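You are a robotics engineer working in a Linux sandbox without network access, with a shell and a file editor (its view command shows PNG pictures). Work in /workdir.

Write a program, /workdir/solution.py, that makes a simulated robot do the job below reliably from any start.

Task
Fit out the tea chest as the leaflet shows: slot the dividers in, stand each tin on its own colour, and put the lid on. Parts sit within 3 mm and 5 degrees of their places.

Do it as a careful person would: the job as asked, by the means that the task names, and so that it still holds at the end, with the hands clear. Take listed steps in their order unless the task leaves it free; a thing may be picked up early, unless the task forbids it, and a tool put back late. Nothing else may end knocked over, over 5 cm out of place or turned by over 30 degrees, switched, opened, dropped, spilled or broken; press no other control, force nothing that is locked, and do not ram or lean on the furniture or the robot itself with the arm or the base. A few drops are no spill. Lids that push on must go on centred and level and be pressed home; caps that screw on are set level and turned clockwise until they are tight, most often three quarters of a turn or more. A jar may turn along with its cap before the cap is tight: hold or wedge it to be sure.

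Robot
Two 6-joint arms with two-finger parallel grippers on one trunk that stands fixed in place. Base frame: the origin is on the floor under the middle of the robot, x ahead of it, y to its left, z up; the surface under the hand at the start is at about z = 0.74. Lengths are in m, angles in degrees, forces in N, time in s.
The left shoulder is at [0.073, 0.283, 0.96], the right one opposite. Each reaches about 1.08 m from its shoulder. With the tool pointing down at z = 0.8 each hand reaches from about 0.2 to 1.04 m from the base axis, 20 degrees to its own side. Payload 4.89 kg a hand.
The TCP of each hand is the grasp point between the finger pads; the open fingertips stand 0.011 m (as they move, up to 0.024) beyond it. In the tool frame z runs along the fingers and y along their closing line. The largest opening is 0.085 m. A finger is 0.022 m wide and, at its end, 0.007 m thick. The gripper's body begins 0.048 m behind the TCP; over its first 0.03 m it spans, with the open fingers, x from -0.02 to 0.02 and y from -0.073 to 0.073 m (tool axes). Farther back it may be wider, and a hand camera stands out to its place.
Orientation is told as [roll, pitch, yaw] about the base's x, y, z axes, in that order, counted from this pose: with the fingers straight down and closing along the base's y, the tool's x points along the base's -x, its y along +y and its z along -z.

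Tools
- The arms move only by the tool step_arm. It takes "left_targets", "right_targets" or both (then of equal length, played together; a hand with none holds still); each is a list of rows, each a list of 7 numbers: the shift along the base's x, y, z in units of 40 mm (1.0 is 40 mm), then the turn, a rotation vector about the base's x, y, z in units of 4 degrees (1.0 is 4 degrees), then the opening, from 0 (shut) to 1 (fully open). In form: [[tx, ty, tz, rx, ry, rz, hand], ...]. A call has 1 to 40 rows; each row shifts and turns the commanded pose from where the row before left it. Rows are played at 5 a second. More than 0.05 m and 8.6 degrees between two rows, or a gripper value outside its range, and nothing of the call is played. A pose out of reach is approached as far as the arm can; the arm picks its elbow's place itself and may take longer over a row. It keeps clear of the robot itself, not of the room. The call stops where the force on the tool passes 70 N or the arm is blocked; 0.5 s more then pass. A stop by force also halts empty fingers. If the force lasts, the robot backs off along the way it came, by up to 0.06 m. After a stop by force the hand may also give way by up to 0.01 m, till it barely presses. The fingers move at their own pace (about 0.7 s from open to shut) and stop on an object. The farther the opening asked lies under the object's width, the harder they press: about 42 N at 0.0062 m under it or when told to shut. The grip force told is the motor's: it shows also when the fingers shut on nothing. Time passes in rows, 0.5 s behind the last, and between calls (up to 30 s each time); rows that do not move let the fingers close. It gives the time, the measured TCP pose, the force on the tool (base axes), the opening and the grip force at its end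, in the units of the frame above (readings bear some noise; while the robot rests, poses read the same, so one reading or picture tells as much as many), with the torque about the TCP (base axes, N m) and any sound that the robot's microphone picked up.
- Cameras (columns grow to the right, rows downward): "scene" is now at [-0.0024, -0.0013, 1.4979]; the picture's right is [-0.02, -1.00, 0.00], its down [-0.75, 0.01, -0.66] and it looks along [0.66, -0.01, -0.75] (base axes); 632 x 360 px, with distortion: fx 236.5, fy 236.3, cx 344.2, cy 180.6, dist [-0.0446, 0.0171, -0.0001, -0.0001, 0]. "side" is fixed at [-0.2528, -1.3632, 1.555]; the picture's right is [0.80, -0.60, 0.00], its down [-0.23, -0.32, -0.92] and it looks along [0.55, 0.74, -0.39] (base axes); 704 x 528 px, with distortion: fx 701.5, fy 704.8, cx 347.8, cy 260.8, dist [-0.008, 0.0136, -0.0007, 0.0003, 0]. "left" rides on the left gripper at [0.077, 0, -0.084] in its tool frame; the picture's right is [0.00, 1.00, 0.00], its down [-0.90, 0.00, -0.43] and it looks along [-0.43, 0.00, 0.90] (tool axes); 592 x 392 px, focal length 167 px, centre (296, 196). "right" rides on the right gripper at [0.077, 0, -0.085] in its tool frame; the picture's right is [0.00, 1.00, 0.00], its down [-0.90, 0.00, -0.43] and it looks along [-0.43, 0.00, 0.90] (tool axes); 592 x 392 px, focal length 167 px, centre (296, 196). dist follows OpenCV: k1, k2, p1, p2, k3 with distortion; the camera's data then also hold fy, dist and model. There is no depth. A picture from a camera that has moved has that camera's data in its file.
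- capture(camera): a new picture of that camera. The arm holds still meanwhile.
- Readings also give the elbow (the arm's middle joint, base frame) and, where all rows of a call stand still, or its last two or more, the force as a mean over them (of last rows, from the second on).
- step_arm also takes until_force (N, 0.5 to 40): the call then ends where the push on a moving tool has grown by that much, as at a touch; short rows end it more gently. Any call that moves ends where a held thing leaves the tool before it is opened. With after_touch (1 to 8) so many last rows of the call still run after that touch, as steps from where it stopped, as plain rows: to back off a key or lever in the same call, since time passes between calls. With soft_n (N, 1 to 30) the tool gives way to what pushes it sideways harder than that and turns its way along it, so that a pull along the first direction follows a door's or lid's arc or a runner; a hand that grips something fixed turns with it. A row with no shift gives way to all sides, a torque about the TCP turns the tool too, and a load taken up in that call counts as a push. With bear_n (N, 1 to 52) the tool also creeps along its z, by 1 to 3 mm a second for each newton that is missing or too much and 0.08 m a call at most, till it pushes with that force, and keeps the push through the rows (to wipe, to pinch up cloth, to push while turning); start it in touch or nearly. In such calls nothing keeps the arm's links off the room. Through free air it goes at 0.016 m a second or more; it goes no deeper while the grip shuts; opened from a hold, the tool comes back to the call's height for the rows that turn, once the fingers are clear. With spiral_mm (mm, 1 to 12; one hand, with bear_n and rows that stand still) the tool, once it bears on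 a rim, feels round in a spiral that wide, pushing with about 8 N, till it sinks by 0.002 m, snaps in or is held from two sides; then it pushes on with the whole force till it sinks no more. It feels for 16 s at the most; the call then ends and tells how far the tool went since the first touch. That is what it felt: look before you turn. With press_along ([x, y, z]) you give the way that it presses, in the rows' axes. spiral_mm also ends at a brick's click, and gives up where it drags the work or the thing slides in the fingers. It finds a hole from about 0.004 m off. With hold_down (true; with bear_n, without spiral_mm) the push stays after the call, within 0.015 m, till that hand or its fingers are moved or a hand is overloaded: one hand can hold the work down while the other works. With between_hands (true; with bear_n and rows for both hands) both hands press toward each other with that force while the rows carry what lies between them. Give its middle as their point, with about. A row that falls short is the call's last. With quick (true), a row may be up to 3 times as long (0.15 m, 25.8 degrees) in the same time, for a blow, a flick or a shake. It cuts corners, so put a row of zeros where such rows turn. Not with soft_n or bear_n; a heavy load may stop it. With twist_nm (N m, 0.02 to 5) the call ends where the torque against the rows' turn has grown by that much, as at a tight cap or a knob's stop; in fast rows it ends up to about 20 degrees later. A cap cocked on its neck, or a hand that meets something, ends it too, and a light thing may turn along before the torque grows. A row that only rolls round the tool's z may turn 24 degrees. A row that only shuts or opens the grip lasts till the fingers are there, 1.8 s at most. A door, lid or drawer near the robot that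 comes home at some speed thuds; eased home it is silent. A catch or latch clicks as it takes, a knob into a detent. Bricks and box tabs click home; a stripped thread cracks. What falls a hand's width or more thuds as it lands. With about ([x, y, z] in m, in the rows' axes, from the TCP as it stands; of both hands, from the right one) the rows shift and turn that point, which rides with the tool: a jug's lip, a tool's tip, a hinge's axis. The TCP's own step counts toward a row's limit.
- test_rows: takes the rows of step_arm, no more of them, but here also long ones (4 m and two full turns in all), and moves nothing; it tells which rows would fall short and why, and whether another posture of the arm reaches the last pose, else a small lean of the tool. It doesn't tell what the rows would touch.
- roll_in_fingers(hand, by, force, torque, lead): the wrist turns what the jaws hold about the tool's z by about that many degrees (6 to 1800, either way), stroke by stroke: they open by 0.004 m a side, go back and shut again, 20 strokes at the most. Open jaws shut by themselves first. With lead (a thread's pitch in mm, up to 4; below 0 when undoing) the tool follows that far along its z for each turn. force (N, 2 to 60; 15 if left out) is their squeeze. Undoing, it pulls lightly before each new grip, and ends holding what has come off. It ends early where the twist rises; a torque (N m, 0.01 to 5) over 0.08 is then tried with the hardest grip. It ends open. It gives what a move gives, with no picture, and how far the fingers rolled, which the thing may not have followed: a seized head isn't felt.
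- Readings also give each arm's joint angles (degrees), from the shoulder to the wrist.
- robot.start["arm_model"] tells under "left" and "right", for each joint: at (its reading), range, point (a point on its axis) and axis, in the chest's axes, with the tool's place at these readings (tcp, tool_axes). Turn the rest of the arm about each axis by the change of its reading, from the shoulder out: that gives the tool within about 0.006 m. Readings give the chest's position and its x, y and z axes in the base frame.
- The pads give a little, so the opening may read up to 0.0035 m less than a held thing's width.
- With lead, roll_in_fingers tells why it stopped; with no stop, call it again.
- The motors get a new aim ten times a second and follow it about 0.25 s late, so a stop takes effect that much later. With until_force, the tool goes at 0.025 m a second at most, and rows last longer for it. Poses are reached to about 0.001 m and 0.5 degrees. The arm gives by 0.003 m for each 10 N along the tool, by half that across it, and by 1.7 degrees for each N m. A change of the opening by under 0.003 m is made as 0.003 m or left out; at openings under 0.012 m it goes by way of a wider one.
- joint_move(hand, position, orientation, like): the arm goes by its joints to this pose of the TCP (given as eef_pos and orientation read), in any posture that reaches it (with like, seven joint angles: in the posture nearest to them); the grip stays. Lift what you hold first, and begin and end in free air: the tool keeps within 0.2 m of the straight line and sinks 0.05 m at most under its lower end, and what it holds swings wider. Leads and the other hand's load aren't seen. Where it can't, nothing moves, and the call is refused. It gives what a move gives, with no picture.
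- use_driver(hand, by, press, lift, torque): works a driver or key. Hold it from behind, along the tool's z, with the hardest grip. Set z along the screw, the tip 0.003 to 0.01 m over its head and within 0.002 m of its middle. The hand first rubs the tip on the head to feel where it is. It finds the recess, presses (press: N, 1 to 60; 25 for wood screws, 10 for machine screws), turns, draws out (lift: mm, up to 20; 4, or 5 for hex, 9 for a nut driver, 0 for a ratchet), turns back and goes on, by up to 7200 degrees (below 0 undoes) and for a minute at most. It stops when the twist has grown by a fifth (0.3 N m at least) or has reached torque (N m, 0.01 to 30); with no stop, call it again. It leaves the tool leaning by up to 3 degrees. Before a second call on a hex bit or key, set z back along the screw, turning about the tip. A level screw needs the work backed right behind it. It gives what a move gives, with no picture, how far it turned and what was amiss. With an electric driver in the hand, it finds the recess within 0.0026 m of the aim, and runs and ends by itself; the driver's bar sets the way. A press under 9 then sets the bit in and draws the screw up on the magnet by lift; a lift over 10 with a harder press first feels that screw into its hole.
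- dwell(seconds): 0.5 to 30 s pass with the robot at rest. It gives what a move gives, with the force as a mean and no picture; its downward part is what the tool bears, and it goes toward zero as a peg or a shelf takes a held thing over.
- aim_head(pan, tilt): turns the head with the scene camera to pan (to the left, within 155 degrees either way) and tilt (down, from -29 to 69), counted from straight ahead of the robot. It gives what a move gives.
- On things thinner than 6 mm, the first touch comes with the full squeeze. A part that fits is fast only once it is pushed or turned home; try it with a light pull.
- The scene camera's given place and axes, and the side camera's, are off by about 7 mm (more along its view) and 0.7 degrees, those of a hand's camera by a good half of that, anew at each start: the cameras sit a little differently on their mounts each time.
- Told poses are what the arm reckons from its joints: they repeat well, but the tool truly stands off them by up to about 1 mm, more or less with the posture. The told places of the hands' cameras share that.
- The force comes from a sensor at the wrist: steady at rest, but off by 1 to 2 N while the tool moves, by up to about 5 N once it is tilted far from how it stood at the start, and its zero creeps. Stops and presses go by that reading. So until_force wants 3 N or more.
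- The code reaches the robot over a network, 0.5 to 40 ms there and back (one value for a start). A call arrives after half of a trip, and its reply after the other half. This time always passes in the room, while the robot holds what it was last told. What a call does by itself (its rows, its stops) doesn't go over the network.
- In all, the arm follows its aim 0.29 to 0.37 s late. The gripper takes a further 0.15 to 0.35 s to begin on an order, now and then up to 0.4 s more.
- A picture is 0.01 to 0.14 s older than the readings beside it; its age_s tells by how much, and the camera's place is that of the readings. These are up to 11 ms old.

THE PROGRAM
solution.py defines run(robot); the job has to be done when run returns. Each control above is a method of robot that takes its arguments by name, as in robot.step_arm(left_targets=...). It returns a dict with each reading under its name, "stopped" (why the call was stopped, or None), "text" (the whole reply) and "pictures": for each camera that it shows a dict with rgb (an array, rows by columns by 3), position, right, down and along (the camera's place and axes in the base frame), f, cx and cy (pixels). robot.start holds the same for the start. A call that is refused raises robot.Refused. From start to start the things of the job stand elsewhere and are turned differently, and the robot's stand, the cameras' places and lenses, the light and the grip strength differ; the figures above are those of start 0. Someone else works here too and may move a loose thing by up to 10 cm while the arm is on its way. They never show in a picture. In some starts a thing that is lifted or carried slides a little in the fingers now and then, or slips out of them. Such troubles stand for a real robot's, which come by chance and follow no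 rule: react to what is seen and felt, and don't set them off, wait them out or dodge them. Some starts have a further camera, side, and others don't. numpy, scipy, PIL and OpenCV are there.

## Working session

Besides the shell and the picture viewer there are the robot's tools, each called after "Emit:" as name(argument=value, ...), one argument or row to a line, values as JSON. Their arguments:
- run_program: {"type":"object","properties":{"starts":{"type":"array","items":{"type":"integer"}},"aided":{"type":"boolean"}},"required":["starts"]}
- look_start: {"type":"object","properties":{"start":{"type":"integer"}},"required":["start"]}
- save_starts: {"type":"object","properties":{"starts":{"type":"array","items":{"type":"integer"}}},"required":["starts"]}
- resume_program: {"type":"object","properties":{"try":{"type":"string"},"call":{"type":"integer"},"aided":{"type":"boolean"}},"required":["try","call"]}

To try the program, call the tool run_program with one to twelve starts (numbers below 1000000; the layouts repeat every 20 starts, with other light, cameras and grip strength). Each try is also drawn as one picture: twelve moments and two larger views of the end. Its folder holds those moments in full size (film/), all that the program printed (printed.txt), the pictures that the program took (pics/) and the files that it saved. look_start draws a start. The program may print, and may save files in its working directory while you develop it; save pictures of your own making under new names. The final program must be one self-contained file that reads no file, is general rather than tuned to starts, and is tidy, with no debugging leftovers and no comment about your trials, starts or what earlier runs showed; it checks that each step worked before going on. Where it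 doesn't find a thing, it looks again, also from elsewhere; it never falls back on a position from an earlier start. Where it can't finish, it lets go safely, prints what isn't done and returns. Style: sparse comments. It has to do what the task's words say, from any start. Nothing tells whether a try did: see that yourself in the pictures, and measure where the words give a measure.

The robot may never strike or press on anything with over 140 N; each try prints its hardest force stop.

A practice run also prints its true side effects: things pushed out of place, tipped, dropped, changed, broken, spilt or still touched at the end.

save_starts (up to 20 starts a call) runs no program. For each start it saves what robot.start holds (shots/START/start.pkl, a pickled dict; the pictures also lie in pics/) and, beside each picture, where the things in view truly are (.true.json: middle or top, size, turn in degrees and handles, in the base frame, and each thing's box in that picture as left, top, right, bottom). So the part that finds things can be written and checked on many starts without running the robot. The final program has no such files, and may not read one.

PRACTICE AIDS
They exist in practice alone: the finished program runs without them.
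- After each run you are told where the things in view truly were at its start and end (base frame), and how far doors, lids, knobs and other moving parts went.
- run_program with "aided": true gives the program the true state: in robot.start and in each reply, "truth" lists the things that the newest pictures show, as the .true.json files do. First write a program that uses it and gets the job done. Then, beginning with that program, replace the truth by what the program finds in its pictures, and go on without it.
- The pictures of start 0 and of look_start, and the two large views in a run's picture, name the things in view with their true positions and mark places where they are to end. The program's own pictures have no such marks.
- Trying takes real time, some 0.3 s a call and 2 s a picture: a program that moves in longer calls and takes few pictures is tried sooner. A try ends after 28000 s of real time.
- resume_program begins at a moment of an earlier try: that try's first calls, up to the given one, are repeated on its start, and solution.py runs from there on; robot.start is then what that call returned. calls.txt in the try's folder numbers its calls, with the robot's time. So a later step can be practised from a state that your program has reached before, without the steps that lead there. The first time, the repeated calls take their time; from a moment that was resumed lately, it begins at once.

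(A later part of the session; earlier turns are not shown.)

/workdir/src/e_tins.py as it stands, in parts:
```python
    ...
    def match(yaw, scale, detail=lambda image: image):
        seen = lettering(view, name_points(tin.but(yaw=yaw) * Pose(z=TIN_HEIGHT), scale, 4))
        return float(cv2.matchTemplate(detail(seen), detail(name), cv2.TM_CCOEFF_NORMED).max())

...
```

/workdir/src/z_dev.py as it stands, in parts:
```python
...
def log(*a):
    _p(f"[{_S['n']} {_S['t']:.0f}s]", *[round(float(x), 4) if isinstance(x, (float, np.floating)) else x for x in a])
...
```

Emit:
run_program(
  starts=[8,14],
  aided=true,
)

```text
start 8: the program ran to its end; ended at 555 s after 254 calls; force stops 0; side effects: none; picture: runs/025_start8/film.png
truly, at the start (base frame, m): tea chest middle [0.645, 0.034, 0.761], turned -96.0 degrees; long divider middle [0.574, -0.125, 0.76], turned 0.0 degrees; short divider middle [0.574, -0.181, 0.76], turned 0.0 degrees; long divider middle [0.574, -0.153, 0.76], turned 0.0 degrees; short divider middle [0.574, -0.209, 0.76], turned 0.0 degrees; rooibos tin middle [0.679, 0.226, 0.772], turned -72.0 degrees; ginger tin middle [0.575, 0.386, 0.772], turned -104.0 degrees; camomile tin middle [0.743, 0.339, 0.772], turned -53.0 degrees; mint tin middle [0.604, 0.233, 0.772], turned -70.0 degrees; sencha tin middle [0.757, 0.262, 0.772], turned -104.0 degrees; assam tin middle [0.651, 0.401, 0.772], turned -53.0 degrees; berry tin middle [0.568, 0.31, 0.772], turned 30.0 degrees; rose tin middle [0.728, 0.416, 0.772], turned -70.0 degrees; oolong tin middle [0.666, 0.324, 0.772], turned -104.0 degrees; glazed lid middle [0.575, -0.33, 0.776], turned -90.0 degrees; black tray middle [0.575, -0.27, 0.747],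 turned -90.0 degrees
truly, at the end (base frame, m): tea chest middle [0.645, 0.034, 0.761], turned -96.0 degrees; long divider middle [0.674, 0.031, 0.764], turned 84.0 degrees; short divider middle [0.589, -0.134, 0.77], turned 0.0 degrees; long divider middle [0.616, 0.037, 0.764], turned 84.0 degrees; short divider middle [0.575, -0.209, 0.76], turned 0.0 degrees; rooibos tin middle [0.679, 0.226, 0.772], turned -72.0 degrees; ginger tin middle [0.575, 0.386, 0.772], turned -104.0 degrees; camomile tin middle [0.743, 0.339, 0.772], turned -53.0 degrees; mint tin middle [0.604, 0.233, 0.772], turned -70.0 degrees; sencha tin middle [0.757, 0.262, 0.772], turned -104.0 degrees; assam tin middle [0.651, 0.401, 0.772], turned -53.0 degrees; berry tin middle [0.568, 0.31, 0.772], turned 30.0 degrees; rose tin middle [0.728, 0.416, 0.772], turned -70.0 degrees; oolong tin middle [0.666, 0.324, 0.772], turned -104.0 degrees; glazed lid middle [0.575, -0.33, 0.776], turned -90.0 degrees; black tray middle [0.575, -0.27, 0.747], turned -90.0 degrees
Stopped: the short divider didn't come to rest on the chest's wall. Not in place: a short divider, a short divider, the camomile tin, the ginger tin, the rooibos tin, the assam tin, the sencha tin, the mint tin, the oolong tin, the rose tin, the berry tin, the lid.
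END calls 254 cpu 127

start 14: the program ran to its end; ended at 649 s after 271 calls; force stops 0; side effects: none; picture: runs/025_start14/film.png
truly, at the start (base frame, m): tea chest middle [0.649, 0.062, 0.761], turned -83.0 degrees; long divider middle [0.678, -0.124, 0.76], turned -3.0 degrees; short divider middle [0.674, -0.18, 0.76], turned -3.0 degrees; long divider middle [0.676, -0.152, 0.76], turned -3.0 degrees; short divider middle [0.673, -0.208, 0.76], turned -3.0 degrees; rooibos tin middle [0.63, 0.281, 0.772], turned -99.0 degrees; ginger tin middle [0.555, 0.438, 0.772], turned -116.0 degrees; camomile tin middle [0.709, 0.358, 0.772], turned -65.0 degrees; mint tin middle [0.549, 0.261, 0.772], turned 121.0 degrees; sencha tin middle [0.714, 0.27, 0.772], turned -102.0 degrees; assam tin middle [0.633, 0.437, 0.772], turned -65.0 degrees; berry tin middle [0.553, 0.36, 0.772], turned -99.0 degrees; rose tin middle [0.711, 0.436, 0.772], turned -82.0 degrees; oolong tin middle [0.631, 0.359, 0.772], turned -116.0 degrees; glazed lid middle [0.666, -0.328, 0.776], turned -93.0 degrees; black tray middle [0.669, -0.268, 0.747], turned -93.0 degrees
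truly, at the end (base frame, m): tea chest middle [0.649, 0.062, 0.761], turned -83.0 degrees; long divider middle [0.518, -0.072, 0.756], turned 8.0 degrees; short divider middle [0.674, -0.18, 0.76], turned -3.0 degrees; long divider middle [0.678, 0.066, 0.764], turned -83.0 degrees; short divider middle [0.673, -0.208, 0.76], turned -3.0 degrees; rooibos tin middle [0.63, 0.281, 0.772], turned -99.0 degrees; ginger tin middle [0.555, 0.438, 0.772], turned -116.0 degrees; camomile tin middle [0.709, 0.358, 0.772], turned -65.0 degrees; mint tin middle [0.549, 0.261, 0.772], turned 121.0 degrees; sencha tin middle [0.714, 0.27, 0.772], turned -102.0 degrees; assam tin middle [0.633, 0.437, 0.772], turned -65.0 degrees; berry tin middle [0.553, 0.36, 0.772], turned -99.0 degrees; rose tin middle [0.711, 0.436, 0.772], turned -82.0 degrees; oolong tin middle [0.631, 0.359, 0.772], turned -116.0 degrees; glazed lid middle [0.666, -0.328, 0.776], turned -93.0 degrees; cream tray middle [0.631, 0.359, 0.747], turned -91.0 degrees
Stopped: the long divider isn't where it was seen. Not in place: a long divider, a short divider, a short divider, the camomile tin, the ginger tin, the rooibos tin, the assam tin, the sencha tin, the mint tin, the oolong tin, the rose tin, the berry tin, the lid.
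END calls 271 cpu 148
```

```bash
cd /workdir && cat > dnote.py <<'E'
import sys,re
for run in sys.argv[1:]:
    print('==',run); last=''
    for l in open(run+'/log.txt'):
        m=re.match(r'\s+TRUTH (.*?divider) \((.*)\)',l)
        if m: last=m.group(2)
        if 'search chest' in l: continue
        if 'NOTE' in l or 'SETBACK' in l or 'Error' in l or 'hangs' in l or ('stopped' in l and 'TOUCH' not in l and 'left the tool' not in l):
            l=re.sub(r"drop planned \('fit_divider', \('(\w+)'.*\) ",r'drop \1 ',l)
            print(l.rstrip()[:240].replace('NOTE ',''), '  TRUE '+last if 'NOTE lying' in l or 'SETBACK' in l else '')
E
python3 dnote.py runs/025_*
```

```text
== runs/025_start14
[36 81s] drop long 9.142 
[38 84s] SETBACK a part slipped out of the right hand   TRUE [0.683, -0.108, 0.77], -10.0, 0
[53 105s] lying <725.7 137.5 747.5 | 97.9 -1.8 56.1> 0.0521 0.0592   TRUE [0.683, -0.108, 0.77], -10.0, 0
[65 145s] hangs -0.001 
[75 167s] fitted ('long', 0, 0.029, 0) 
[82 189s] drop long 11.361 
[84 193s] SETBACK a part slipped out of the right hand   TRUE [0.696, -0.06, 0.742], 4.0, 90
[96 209s] lying <695.7 -60.3 741.0 | 183.6 -0.3 -1.7> 0.6675 0.3238   TRUE [0.696, -0.06, 0.742], 4.0, 90
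[96 209s] pinch None 
[96 209s] drag <695.7 -60.3 741.0 | 3.6 0.0 0.0> <576.0 -67.8 741.0 | 3.6 0.0 0.0> 
[111 247s] lying <669.6 -62.9 740.9 | 184.1 0.1 -0.6> 0.6033 0.3473   TRUE [0.67, -0.062, 0.742], 4.0, 90
[111 247s] pinch None 
[111 247s] drag <669.6 -62.9 740.9 | 4.1 0.0 0.0> <549.9 -71.4 740.9 | 4.1 0.0 0.0> 
[126 286s] lying <625.8 -66.6 740.9 | 184.7 0.4 -1.2> 0.6377 0.254   TRUE [0.626, -0.066, 0.742], 5.0, 90
[126 286s] pinch None 
[126 286s] drag <625.8 -66.6 740.9 | 4.7 0.0 0.0> <506.2 -76.5 740.9 | 4.7 0.0 0.0> 
[140 325s] lying <573.1 -71.2 740.6 | 184.6 0.3 -1.0> 0.6626 0.3284   TRUE [0.573, -0.071, 0.742], 5.0, 90
[140 325s] pinch None 
[140 325s] drag <573.1 -71.2 740.6 | 4.6 0.0 0.0> <453.5 -80.9 740.6 | 4.6 0.0 0.0> 
[158 366s] lying <552.2 -72.6 740.8 | 184.5 0.4 -1.0> 0.6271 0.3383   TRUE [0.552, -0.072, 0.742], 5.0, 90
[158 366s] pinch None 
[158 366s] drag <552.2 -72.6 740.8 | 4.5 0.0 0.0> <432.6 -82.1 740.8 | 4.5 0.0 0.0> 
[164 392s] SETBACK there is no room for the fingers beside the long divider   TRUE [0.534, -0.074, 0.742], 5.0, 90
[175 406s] lying <533.7 -74.4 740.7 | 184.6 0.5 -0.7> 0.6372 0.3457   TRUE [0.534, -0.074, 0.742], 5.0, 90
[175 406s] pinch None 
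[175 406s] drag <533.7 -74.4 740.7 | 4.6 0.0 0.0> <414.1 -84.1 740.7 | 4.6 0.0 0.0> 
[192 446s] lying <520.0 -75.6 740.7 | 184.7 0.6 -0.8> 0.6371 0.36   TRUE [0.52, -0.075, 0.742], 5.0, 90
[192 446s] pinch None 
[192 446s] drag <520.0 -75.6 740.7 | 4.7 0.0 0.0> <400.4 -85.3 740.7 | 4.7 0.0 0.0> 
[210 488s] lying <511.8 -76.2 740.5 | 184.7 0.7 -0.4> 0.6172 0.4264   TRUE [0.512, -0.076, 0.742], 5.0, 90
[210 488s] pinch None 
[210 488s] drag <511.8 -76.2 740.5 | 4.7 0.0 0.0> <392.2 -86.1 740.5 | 4.7 0.0 0.0> 
[226 527s] lying <492.2 -77.5 740.7 | 184.6 0.5 -0.5> 0.6385 0.3688   TRUE [0.493, -0.077, 0.742], 5.0, 90
[226 527s] pinch <543.8 -73.6 762.5 | 4.6 -0.5 0.5> 
[230 543s] pinch touch 0.0001 
[235 550s] SETBACK a part slipped out of the right hand   TRUE [0.518, -0.072, 0.756], 8.0, 180
[249 570s] lying <577.9 -312.4 752.9 | 84.1 6.4 4.5> 0.0214 0.0094   TRUE [0.518, -0.072, 0.756], 8.0, 180
[253 598s] SETBACK the long divider isn't where it was seen   TRUE [0.518, -0.072, 0.756], 8.0, 180
[263 614s] lying <578.3 -312.2 751.6 | 84.5 5.6 4.7> 0.015 0.0031   TRUE [0.518, -0.072, 0.756], 8.0, 180
[268 643s] SETBACK the long divider isn't where it was seen   TRUE [0.518, -0.072, 0.756], 8.0, 180
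== runs/025_start8
[37 81s] drop long 13.5225 
[39 85s] SETBACK a part slipped out of the right hand   TRUE [0.567, -0.02, 0.78], 31.0, 78
[54 107s] lying <565.9 -20.1 778.9 | 31.5 16.5 12.1> 0.82 0.4436   TRUE [0.567, -0.02, 0.78], 31.0, 78
[54 107s] pinch <615.9 5.2 784.1 | 31.5 16.5 12.1> 
[73 154s] hangs -0.0006 
[83 174s] fitted ('long', 0, 0.029, 0) 
[92 198s] drop long 9.2557 
[93 200s] SETBACK a part slipped out of the right hand   TRUE [0.674, 0.031, 0.764], 84.0, 0
[106 218s] lying <574.7 -150.9 759.9 | 180.3 0.0 66.0> 0.086 0.2347   TRUE [0.674, 0.031, 0.764], 84.0, 0
[120 257s] hangs -0.0005 
[130 276s] fitted ('long', 0, -0.029, 0) 
[138 294s] drop short 11.1654 
[140 297s] SETBACK a part slipped out of the right hand   TRUE [0.588, -0.136, 0.77], -2.0, 0
[156 319s] lying <586.7 -132.7 764.8 | 178.9 -0.1 51.4> 0.15 0.0348   TRUE [0.588, -0.136, 0.77], -2.0, 0
[169 353s] SETBACK the short divider didn't come to rest on the chest's wall   TRUE [0.637, -0.061, 0.799], -6.0, 0
[185 381s] lying <588.1 -132.0 770.7 | -0.8 -0.3 -61.9> 0.1625 0.0132   TRUE [0.588, -0.135, 0.821], -1.0, 0
[198 419s] SETBACK the short divider didn't come to rest on the chest's wall   TRUE [0.588, -0.135, 0.821], -1.0, 0
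[212 444s] lying <587.5 -131.6 768.0 | 179.9 -0.6 57.9> 0.1331 0.0105   TRUE [0.588, -0.135, 0.77], 0.0, 0
[223 478s] SETBACK the short divider didn't come to rest on the chest's wall   TRUE [0.588, -0.135, 0.77], 0.0, 0
[235 501s] lying <587.4 -131.9 766.0 | 180.4 0.0 53.6> 0.16 0.0161   TRUE [0.588, -0.135, 0.77], 0.0, 0
[248 541s] SETBACK the short divider didn't come to rest on the chest's wall   TRUE [0.588, -0.135, 0.79], 1.0, 0
```

```bash
cd /workdir && sed -n '/^   97 /,/^   103 /p;/^   227 /,/^   236 /p' runs/025_start14/log.txt | cut -c1-220; echo; sed -n '/^   55 /,/^   73 /p' runs/025_start8/log.txt | cut -c1-220;  grep -B3 "isn't where" runs/024_start15/log.txt runs/025_start14/log.txt | grep "divider <" | cut -c1-200
```

```text
   97 r 28r [0.6949, -0.0602, 0.8108] [-0.2, -0.2, -86.6] w 0.0299 0.2 F [0.1, 0.4, 0.5] [-0.07, 0.04, 0.0] ERR -0.8 0.1 -0.4 -0.2 -0.2 -0.2
   98 r 3r [0.6961, -0.0601, 0.8108] [-0.2, -0.2, -86.6] w 0.0299 0.0 F [-0.2, 0.4, 0.2] [-0.06, -0.02, 0.01] ERR 0.4 0.2 -0.4 -0.2 -0.2 -0.2
   99 r 18r [0.696, -0.06, 0.7673] [-0.2, -0.2, -86.6] w 0.0299 0.1 F [-1.2, 0.5, 0.9] [-0.05, -0.12, 0.01] stopped in row 17 (right hand): TOUCH ERR 0.3 0.3 -0.0 -0.2 -0.2 -0.2
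   100 r 30r [0.5759, -0.0691, 0.7676] [-0.2, -0.2, -86.6] w 0.0299 0.0 F [-0.5, -0.2, -0.4] [0.03, -0.05, 0.0] ERR -0.1 -1.3 0.3 -0.2 -0.2 -0.2
      TRUTH long divider ([0.67, -0.062, 0.742], 4.0, 90)
   101 r 4r [0.5758, -0.0691, 0.8171] [-0.1, -0.2, -86.6] w 0.0299 0.0 F [-0.9, 0.2, -0.8] [-0.03, -0.09, -0.01] ERR -0.2 -1.3 -0.2 -0.2 -0.2 -0.1
   102 r 6r [0.5753, -0.0566, 0.8964] [0.0, -0.2, -90.1] w 0.0847 0.0 F [-0.6, -0.1, -1.3] [0.02, -0.06, 0.0] ERR -0.7 -1.8 0.2 -0.1 -0.2 0.0
   103 r 3r [0.5765, -0.0553, 0.8962] [0.0, -0.2, -90.1] w 0.0847 0.0 F [-0.4, 0.3, -0.6] [-0.04, -0.03, -0.01] ERR 0.5 -0.5 0.0 -0.1 -0.2 0.0
   227 r 17r [0.5429, -0.0747, 0.8074] [0.3, -0.7, 4.5] w 0.0408 0.0 F [-0.7, 0.8, -0.6] [-0.11, -0.07, 0.01] ERR -0.6 -0.7 -0.1 -0.1 -0.2 -0.2
   228 r 3r [0.5429, -0.0747, 0.8075] [0.3, -0.7, 4.5] w 0.0408 0.1 F [-1.1, 0.3, -0.2] [-0.03, -0.12, 0.01] ERR -0.6 -0.7 0.0 -0.1 -0.2 -0.2
   229 r 3r [0.5431, -0.0736, 0.8075] [0.3, -0.7, 4.5] w 0.0408 0.2 F [-0.1, 0.1, -0.6] [0.0, 0.02, 0.0] ERR -0.4 0.4 0.0 -0.1 -0.2 -0.2
   230 r 17r [0.5438, -0.0733, 0.7626] [0.2, -0.7, 4.5] w 0.0408 0.1 F [-0.6, 0.6, -0.7] [-0.12, -0.08, 0.0] stopped in row 17 (right hand): TOUCH ERR -0.0 0.3 0.0 -0.1 -0.2 -0.3
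[230 543s] NOTE pinch touch 0.0001
   231 r 2r [0.5425, -0.0735, 0.7637] [0.3, -0.8, 4.5] w 0.0408 0.1 F [-0.5, 0.2, -1.1] [-0.03, -0.04, 0.01] ERR -1.3 0.1 0.1 -0.1 -0.3 -0.2
   232 r 2r [0.5438, -0.0734, 0.7635] [0.3, -0.7, 4.5] w 0.0408 0.1 F [-0.5, 0.5, -0.7] [-0.08, -0.04, 0.0] ERR -0.0 0.2 -0.1 -0.1 -0.2 -0.2
   233 r 3r [0.5438, -0.0744, 0.7639] [0.3, -0.7, 4.5] w 0.032 33.0 F [-0.4, -0.1, -0.6] [0.03, -0.06, -0.02] ERR -0.0 -0.8 0.3 -0.1 -0.2 -0.2
        HELD ('long divider', <-51.2 0.3 -21.3 | -0.5 0.7 -0.3>, 'tilt', 90)
   234 r 3r [0.5438, -0.0737, 0.7838] [0.3, -0.8, 4.5] w 0.032 33.1 F [-1.0, 0.1, -1.2] [-0.03, -0.13, 0.0] ERR -0.0 -0.1 0.2 -0.1 -0.3 -0.2
      TRUTH long divider ([0.493, -0.077, 0.762], 4.0, 90)
        HELD ('long divider', <-51.2 0.6 -21.1 | -0.5 0.8 -0.3>, 'tilt', 90)
   235 r 31r [0.5296, -0.065, 0.8705] [-3.3, -0.7, 17.4] w 0.0 21.4 F [0.0, 0.3, -1.4] [-0.05, 0.03, 0.0] stopped in row 8 (right hand): the held thing left the tool; the commanded pose is now the measured one
      TRUTH long divider ([0.518, -0.072, 0.756], 8.0, 180)
[235 550s] SETBACK a part slipped out of the right hand
   236 r 3r [0.5295, -0.065, 0.8706] [-3.3, -0.7, 17.4] w 0.0099 0.1 F [-0.4, 0.4, -1.4] [-0.08, -0.02, 0.0] ERR -0.1 0.0 0.1 0.0 0.0 0.0

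   55 r 13r [0.6307, 0.0038, 0.8261] [12.3, 16.4, 31.7] w 0.0405 0.1 F [1.2, -0.8, -0.5] [0.11, 0.19, -0.07] ERR -0.8 0.1 -0.2 0.2 -0.1 0.2
   56 r 3r [0.6307, 0.0038, 0.8263] [12.3, 16.4, 31.7] w 0.0405 0.0 F [1.2, -0.4, -0.3] [0.06, 0.18, -0.04] ERR -0.8 0.1 0.0 0.2 -0.1 0.2
   57 r 3r [0.6317, 0.0037, 0.8264] [12.3, 16.4, 31.7] w 0.0405 0.0 F [1.1, -0.9, -0.4] [0.12, 0.16, -0.06] ERR 0.2 0.0 0.1 0.2 -0.1 0.2
   58 r 17r [0.6147, 0.0053, 0.7784] [12.3, 16.4, 31.8] w 0.0405 0.1 F [1.1, -0.8, -0.2] [0.1, 0.16, -0.06] ERR 0.6 -0.1 -1.0 0.3 -0.1 0.2
   59 r 3r [0.6147, 0.0053, 0.7785] [12.3, 16.4, 31.7] w 0.032 22.5 F [1.3, -0.6, 0.2] [0.09, 0.19, -0.07] ERR 0.6 -0.1 -0.9 0.2 -0.1 0.2
        HELD ('long divider', <-52.6 -0.3 -14.2 | 3.9 -15.9 -12.9>, 'tilt', 79)
   60 r 3r [0.6144, 0.0055, 0.7991] [12.3, 16.3, 31.7] w 0.032 23.5 F [0.8, -0.4, -1.1] [0.07, 0.15, -0.08] ERR 0.3 0.1 -0.3 0.2 -0.2 0.2
      TRUTH long divider ([0.567, -0.021, 0.801], 32.0, 79)
        HELD ('long divider', <-52.6 -0.5 -13.6 | 3.9 -15.8 -12.9>, 'tilt', 79)
   61 r 18r [0.465, -0.0347, 0.8606] [45.0, -0.1, -20.2] w 0.032 23.0 F [-2.5, -0.6, -1.0] [0.13, -0.27, -0.1] ERR -0.1 -0.3 -0.5 -0.2 -0.1 0.0
      TRUTH long divider ([0.419, -0.008, 0.851], -20.0, 45)
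        HELD ('long divider', <-52.4 -0.2 -13.2 | 0.1 0.2 -45.0>, 'tilt', 45)
   62 l 12r [0.4382, 0.047, 0.9065] [-44.9, -0.2, -20.0] w 0.0296 0.2 F [0.5, -1.0, -0.3] [0.08, 0.05, -0.11] ERR -1.1 0.1 -0.2 0.0 -0.2 0.1
   63 l 3r [0.4392, 0.0471, 0.9066] [-44.9, -0.2, -20.0] w 0.0296 0.1 F [-0.1, -1.2, -0.3] [0.1, -0.02, -0.05] ERR -0.1 0.2 -0.1 0.0 -0.2 0.1
   64 l 15r [0.4249, 0.0062, 0.8651] [-44.9, -0.2, -20.0] w 0.0296 0.1 F [0.7, -1.0, -0.8] [0.04, 0.08, -0.11] ERR 0.1 -0.8 0.8 0.0 -0.2 0.1
   65 l 3r [0.4248, 0.0062, 0.8651] [-44.9, -0.2, -20.0] w 0.0041 20.0 F [0.8, -1.6, -1.0] [0.03, 0.12, -0.14] ERR -0.0 -0.8 0.8 0.0 -0.2 0.1
        HELD ('long divider', <-1.0 -0.2 -20.1 | 0.1 0.1 44.9>, 'tilt', 45)
   66 r 3r [0.465, -0.0348, 0.8606] [45.0, -0.1, -20.2] w 0.0496 0.2 F [-2.0, -0.6, -1.2] [0.17, -0.22, -0.07] ERR -0.1 -0.4 -0.4 -0.2 -0.1 0.0
   67 r 5r [0.4508, -0.0745, 0.903] [45.0, -0.1, -20.3] w 0.0496 0.0 F [-1.6, 0.0, -1.7] [0.14, -0.18, -0.09] ERR 0.2 -0.2 -0.6 -0.3 -0.1 0.0
   68 r 12r [0.4697, -0.3306, 1.0101] [-0.1, -0.3, -0.2] w 0.0852 0.0 F [0.6, 0.2, -0.4] [-0.05, 0.1, 0.0] ERR -0.3 -0.6 -0.0 -0.2 -0.3 -0.1
   69 l 18r [0.5556, 0.0434, 0.8363] [-0.1, 0.0, 83.9] w 0.0041 19.9 F [0.2, 0.3, -0.5] [-0.06, 0.01, -0.01] ERR -0.8 0.4 0.3 -0.1 0.0 -0.1
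      TRUTH long divider ([0.556, 0.043, 0.816], 84.0, 0)
        HELD ('long divider', <-0.4 -0.4 -20.3 | 0.1 -0.0 0.1>, 'tilt', 0)
   70 l 3r [0.5556, 0.0434, 0.8363] [-0.1, 0.0, 83.9] w 0.0041 19.4 F [0.0, 0.0, -0.4] [-0.02, -0.01, -0.01] ERR -0.8 0.4 0.3 -0.1 0.0 -0.1
        HELD ('long divider', <-0.4 -0.4 -20.3 | 0.1 -0.0 0.1>, 'tilt', 0)
   71 l 3r [0.5563, 0.0433, 0.8365] [-0.1, 0.0, 83.9] w 0.0041 19.6 F [-0.2, 0.0, -0.1] [-0.03, -0.04, -0.01] ERR -0.1 0.3 0.5 -0.1 0.0 -0.1
        HELD ('long divider', <-0.2 -0.7 -20.5 | 0.1 -0.0 0.1>, 'tilt', 0)
[72 152s] chest <645.1 32.5 740.0 | -96.4 0.0 0.0> 1.0
   73 l 10r [0.5565, 0.0426, 0.8192] [-0.1, -0.1, 83.9] w 0.0041 19.6 F [0.0, 0.3, 0.0] [-0.04, -0.05, -0.02] stopped in row 9 (left hand): TOUCH ERR 0.1 -0.1 0.1 0.1 -0.1 -0.1
runs/024_start15/log.txt-[97 191s] search divider <664.0 -284.9 742.8 | -21.0 0.0 0.0> 0.9153
runs/024_start15/log.txt-[99 200s] divider <665.6 -255.9 742.8 | -22.1 0.0 0.0> 0.4308 0.4118
runs/024_start15/log.txt-[103 205s] search divider <662.5 -284.9 742.8 | -21.0 0.0 0.0> 0.9027
runs/024_start15/log.txt-[105 214s] divider <665.7 -256.1 742.8 | -22.1 0.0 0.0> 0.4154 0.4395
runs/025_start14/log.txt-[253 598s] divider <526.5 -75.1 744.2 | 7.8 0.0 0.0> 0.5676 0.0108
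runs/025_start14/log.txt-[268 643s] divider <519.3 -74.0 744.2 | 6.3 0.0 0.0> 0.2976 0.6169
```

```bash
cd /workdir && ls && wc -l src/*.py && cat mk.sh mkfinal.sh mkexp.sh && cat src/a_base.py
```

```text
__pycache__
crop.py
dev.py
dig.py
dnote.py
drops.py
exp_div.py
exp_survey.py
exp_topple.py
fallen.py
mk.sh
mkexp.sh
mkfinal.sh
mont.py
note.py
old
ov.py
pics
runs
shots
show_truth.py
solution.py
src
start0
t1.py
t10.py
t11.py
t12.py
t13.py
t14.py
t15.py
t16.py
t17.py
t18.py
t19.py
t2.py
t20.py
t21.py
t22.py
t23.py
t24.py
t25.py
t26.py
t27.py
t28.py
t29.py
t3.py
t30.py
t31.py
t32.py
t33.py
t34.py
t35.py
t36.py
t37.py
t4.py
t5.py
t6.py
t7.py
t8.py
t9.py
t_div.py
t_tin.py
v
  166 src/a_base.py
  169 src/b_pictures.py
   88 src/c_chest.py
  112 src/d_wood.py
   82 src/e_tins.py
  167 src/f_fallen.py
  133 src/g_arm.py
  840 src/h_job.py
   82 src/z_dev.py
   42 src/zz_drop.py
 1881 total
cd /workdir; cat src/[a-y]_*.py src/z_dev.py > solution.py; python3 -m py_compile solution.py
cd /workdir; cat src/[a-y]_*.py | grep -vE '^\s*(log|tag)\(' > solution.py; python3 -m py_compile solution.py
cd /workdir; cat src/[a-y]_*.py src/z_dev.py src/zz_drop.py $1 > solution.py; python3 -m py_compile solution.py
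"""Fits out the tea chest in the leaflet's order: long dividers, short dividers, tins row by row, lid.

Lengths are in metres and angles in degrees. A thing's pose is that of the middle of its foot.
"""
import itertools
import warnings

import cv2
import numpy as np
from scipy.optimize import differential_evolution, least_squares
from scipy.spatial.transform import Rotation

warnings.filterwarnings("ignore", "Gimbal lock")

TABLE_Z = 0.74
TRAY_FLOOR = 0.004

CHEST_HALF = (0.105, 0.099)
LINER_HALF = (0.091, 0.085)
LIP_HALF = (0.0995, 0.0935)
FLOOR, SHOULDER, RIM = 0.008, 0.034, 0.0426
CELL_PITCH = np.array([0.062, 0.058])
PATCH_PITCH = np.array([0.06186, 0.05783])
PATCH_HALF = (0.0254, 0.0237)

DIVIDER_LENGTH = {"long": 0.189, "short": 0.177}
DIVIDER_HEIGHT, DIVIDER_THICKNESS = 0.032, 0.004
# Kind, middle and direction of each divider in the chest's frame.
SLOTS = [("long", 0, 0.029, 0), ("long", 0, -0.029, 0), ("short", 0.031, 0, 90), ("short", -0.031, 0, 90)]

TIN_RADIUS, TIN_HEIGHT = 0.022, 0.056
# Column, row and colour of each tea's patch, in the order of the leaflet.
TEAS = {
    "camomile": (1, 1, (140, 110, 22)),
    "ginger": (0, 1, (150, 70, 14)),
    "rooibos": (-1, 1, (112, 28, 18)),
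    "assam": (1, 0, (36, 62, 104)),
    "sencha": (0, 0, (30, 88, 78)),
    "mint": (-1, 0, (46, 82, 28)),
    "oolong": (1, -1, (30, 28, 26)),
    "rose": (0, -1, (138, 82, 86)),
    "berry": (-1, -1, (56, 28, 60)),
}

LID_HALF = (0.105, 0.099)
LID_WALL, LID_HEIGHT, KNOB_TOP = 0.005, 0.039, 0.064

CREAM = np.array([150.0, 122.0, 88.0])
WOOD = np.array([132.0, 92.0, 57.0])
DIVIDER_COLOUR = {"long": np.array([56.0, 40.0, 32.0]), "short": np.array([150.0, 122.0, 92.0])}

UP = np.array([0.0, 0.0, 1.0])
ALL_AXES = ("x", "y", "z", "yaw", "pitch", "roll")


class Trouble(Exception):
    """Something that keeps the job from going on."""


# ---------------------------------------------------------------- geometry

def wrap(angle, period=360):
    return (angle + period / 2) % period - period / 2


def best_of(scored):
    return max(scored, key=lambda item: item[-1])


class Pose:
    """A place and an attitude. The yaw isn't wrapped, so that it tells how far a wrist is wound."""

    def __init__(self, x=0.0, y=0.0, z=0.0, yaw=0.0, pitch=0.0, roll=0.0):
        self.values = np.array([x, y, z, yaw, pitch, roll], float)
        self.x, self.y, self.z, self.yaw, self.pitch, self.roll = self.values
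        self.place = self.values[:3]
        self.axes = Rotation.from_euler("ZYX", self.values[3:], degrees=True).as_matrix()

    @staticmethod
    def of(place, axes, near_yaw):
        yaw, pitch, roll = Rotation.from_matrix(axes).as_euler("ZYX", degrees=True)
        return Pose(*place, near_yaw + wrap(yaw - near_yaw), pitch, roll)

    def __mul__(self, other):
        return Pose.of(self.world(other.place), self.axes @ other.axes, self.yaw + other.yaw)

    def __invert__(self):
        return Pose.of(self.local(np.zeros(3)), self.axes.T, -self.yaw)

    def world(self, points):
        return np.asarray(points, float) @ self.axes.T + self.place

    def local(self, points):
        return (np.asarray(points, float) - self.place) @ self.axes

    def but(self, **changes):
        return Pose(**{**dict(zip(ALL_AXES, self.values)), **changes})

    def raised(self, height):
        return self.but(z=self.z + height)

    def apart(self, other):
        return float(np.hypot(self.x - other.x, self.y - other.y))


def cell_pose(chest, tea):
    return chest * Pose(*(CELL_PITCH * TEAS[tea][:2]), FLOOR)


def slot_pose(chest, slot):
    _, x, y, yaw = slot
    return chest * Pose(x, y, FLOOR, yaw)


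def box(pose, half_x, half_y, height):
    return pose, np.array([-half_x, -half_y, 0]), np.array([half_x, half_y, height])


def corners(solid):
    pose, low, high = solid
    return pose.world(list(itertools.product(*zip(low, high))))


def walls(pose, half, thickness, height):
    return [box(pose * Pose(yaw=yaw) * Pose(half[axis] - thickness / 2), thickness / 2, half[1 - axis], height)
            for axis, yaw in ((0, 0), (1, 90), (0, 180), (1, 270))]


def lid_walls(pose):
    return walls(pose, LID_HALF, LID_WALL, LID_HEIGHT)


def divider_box(pose, kind):
    return box(pose, DIVIDER_LENGTH[kind] / 2 + 0.001, DIVIDER_THICKNESS, DIVIDER_HEIGHT + 0.001)


def tin_boxes(pose):
    return [box(pose * Pose(yaw=yaw), TIN_RADIUS + 0.001, 0.01, TIN_HEIGHT + 0.001) for yaw in (0, 45, 90, 135)]


def unblocked(eye, points, boxes):
    """Which points are seen from the eye past all the boxes."""
    clear = np.ones(len(points), bool)
    for pose, low, high in boxes:
        start = pose.local(eye)
        ray = pose.local(points) - start
        ray[np.abs(ray) < 1e-9] = 1e-9
        a, b = (low - start) / ray, (high - start) / ray
        enter, leave = np.minimum(a, b).max(1), np.maximum(a, b).min(1)
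        clear &= (enter > leave) | (enter > 0.985) | (leave < 0)
    return clear


def clearance(points, boxes):
    """The least gap between the points and the boxes, below zero if one lies within."""
    return min(np.maximum(low - pose.local(points), pose.local(points) - high).max(-1).min() for pose, low, high in boxes)


def outside(points, boxes, margin=0.0):
    """Which points lie, seen from above, beside all the boxes."""
    clear = np.ones(points.shape[:-1], bool)
    for pose, _, high in boxes:
        clear &= (np.abs(pose.local(points))[..., :2] > high[:2] + margin).any(-1)
    return clear
```

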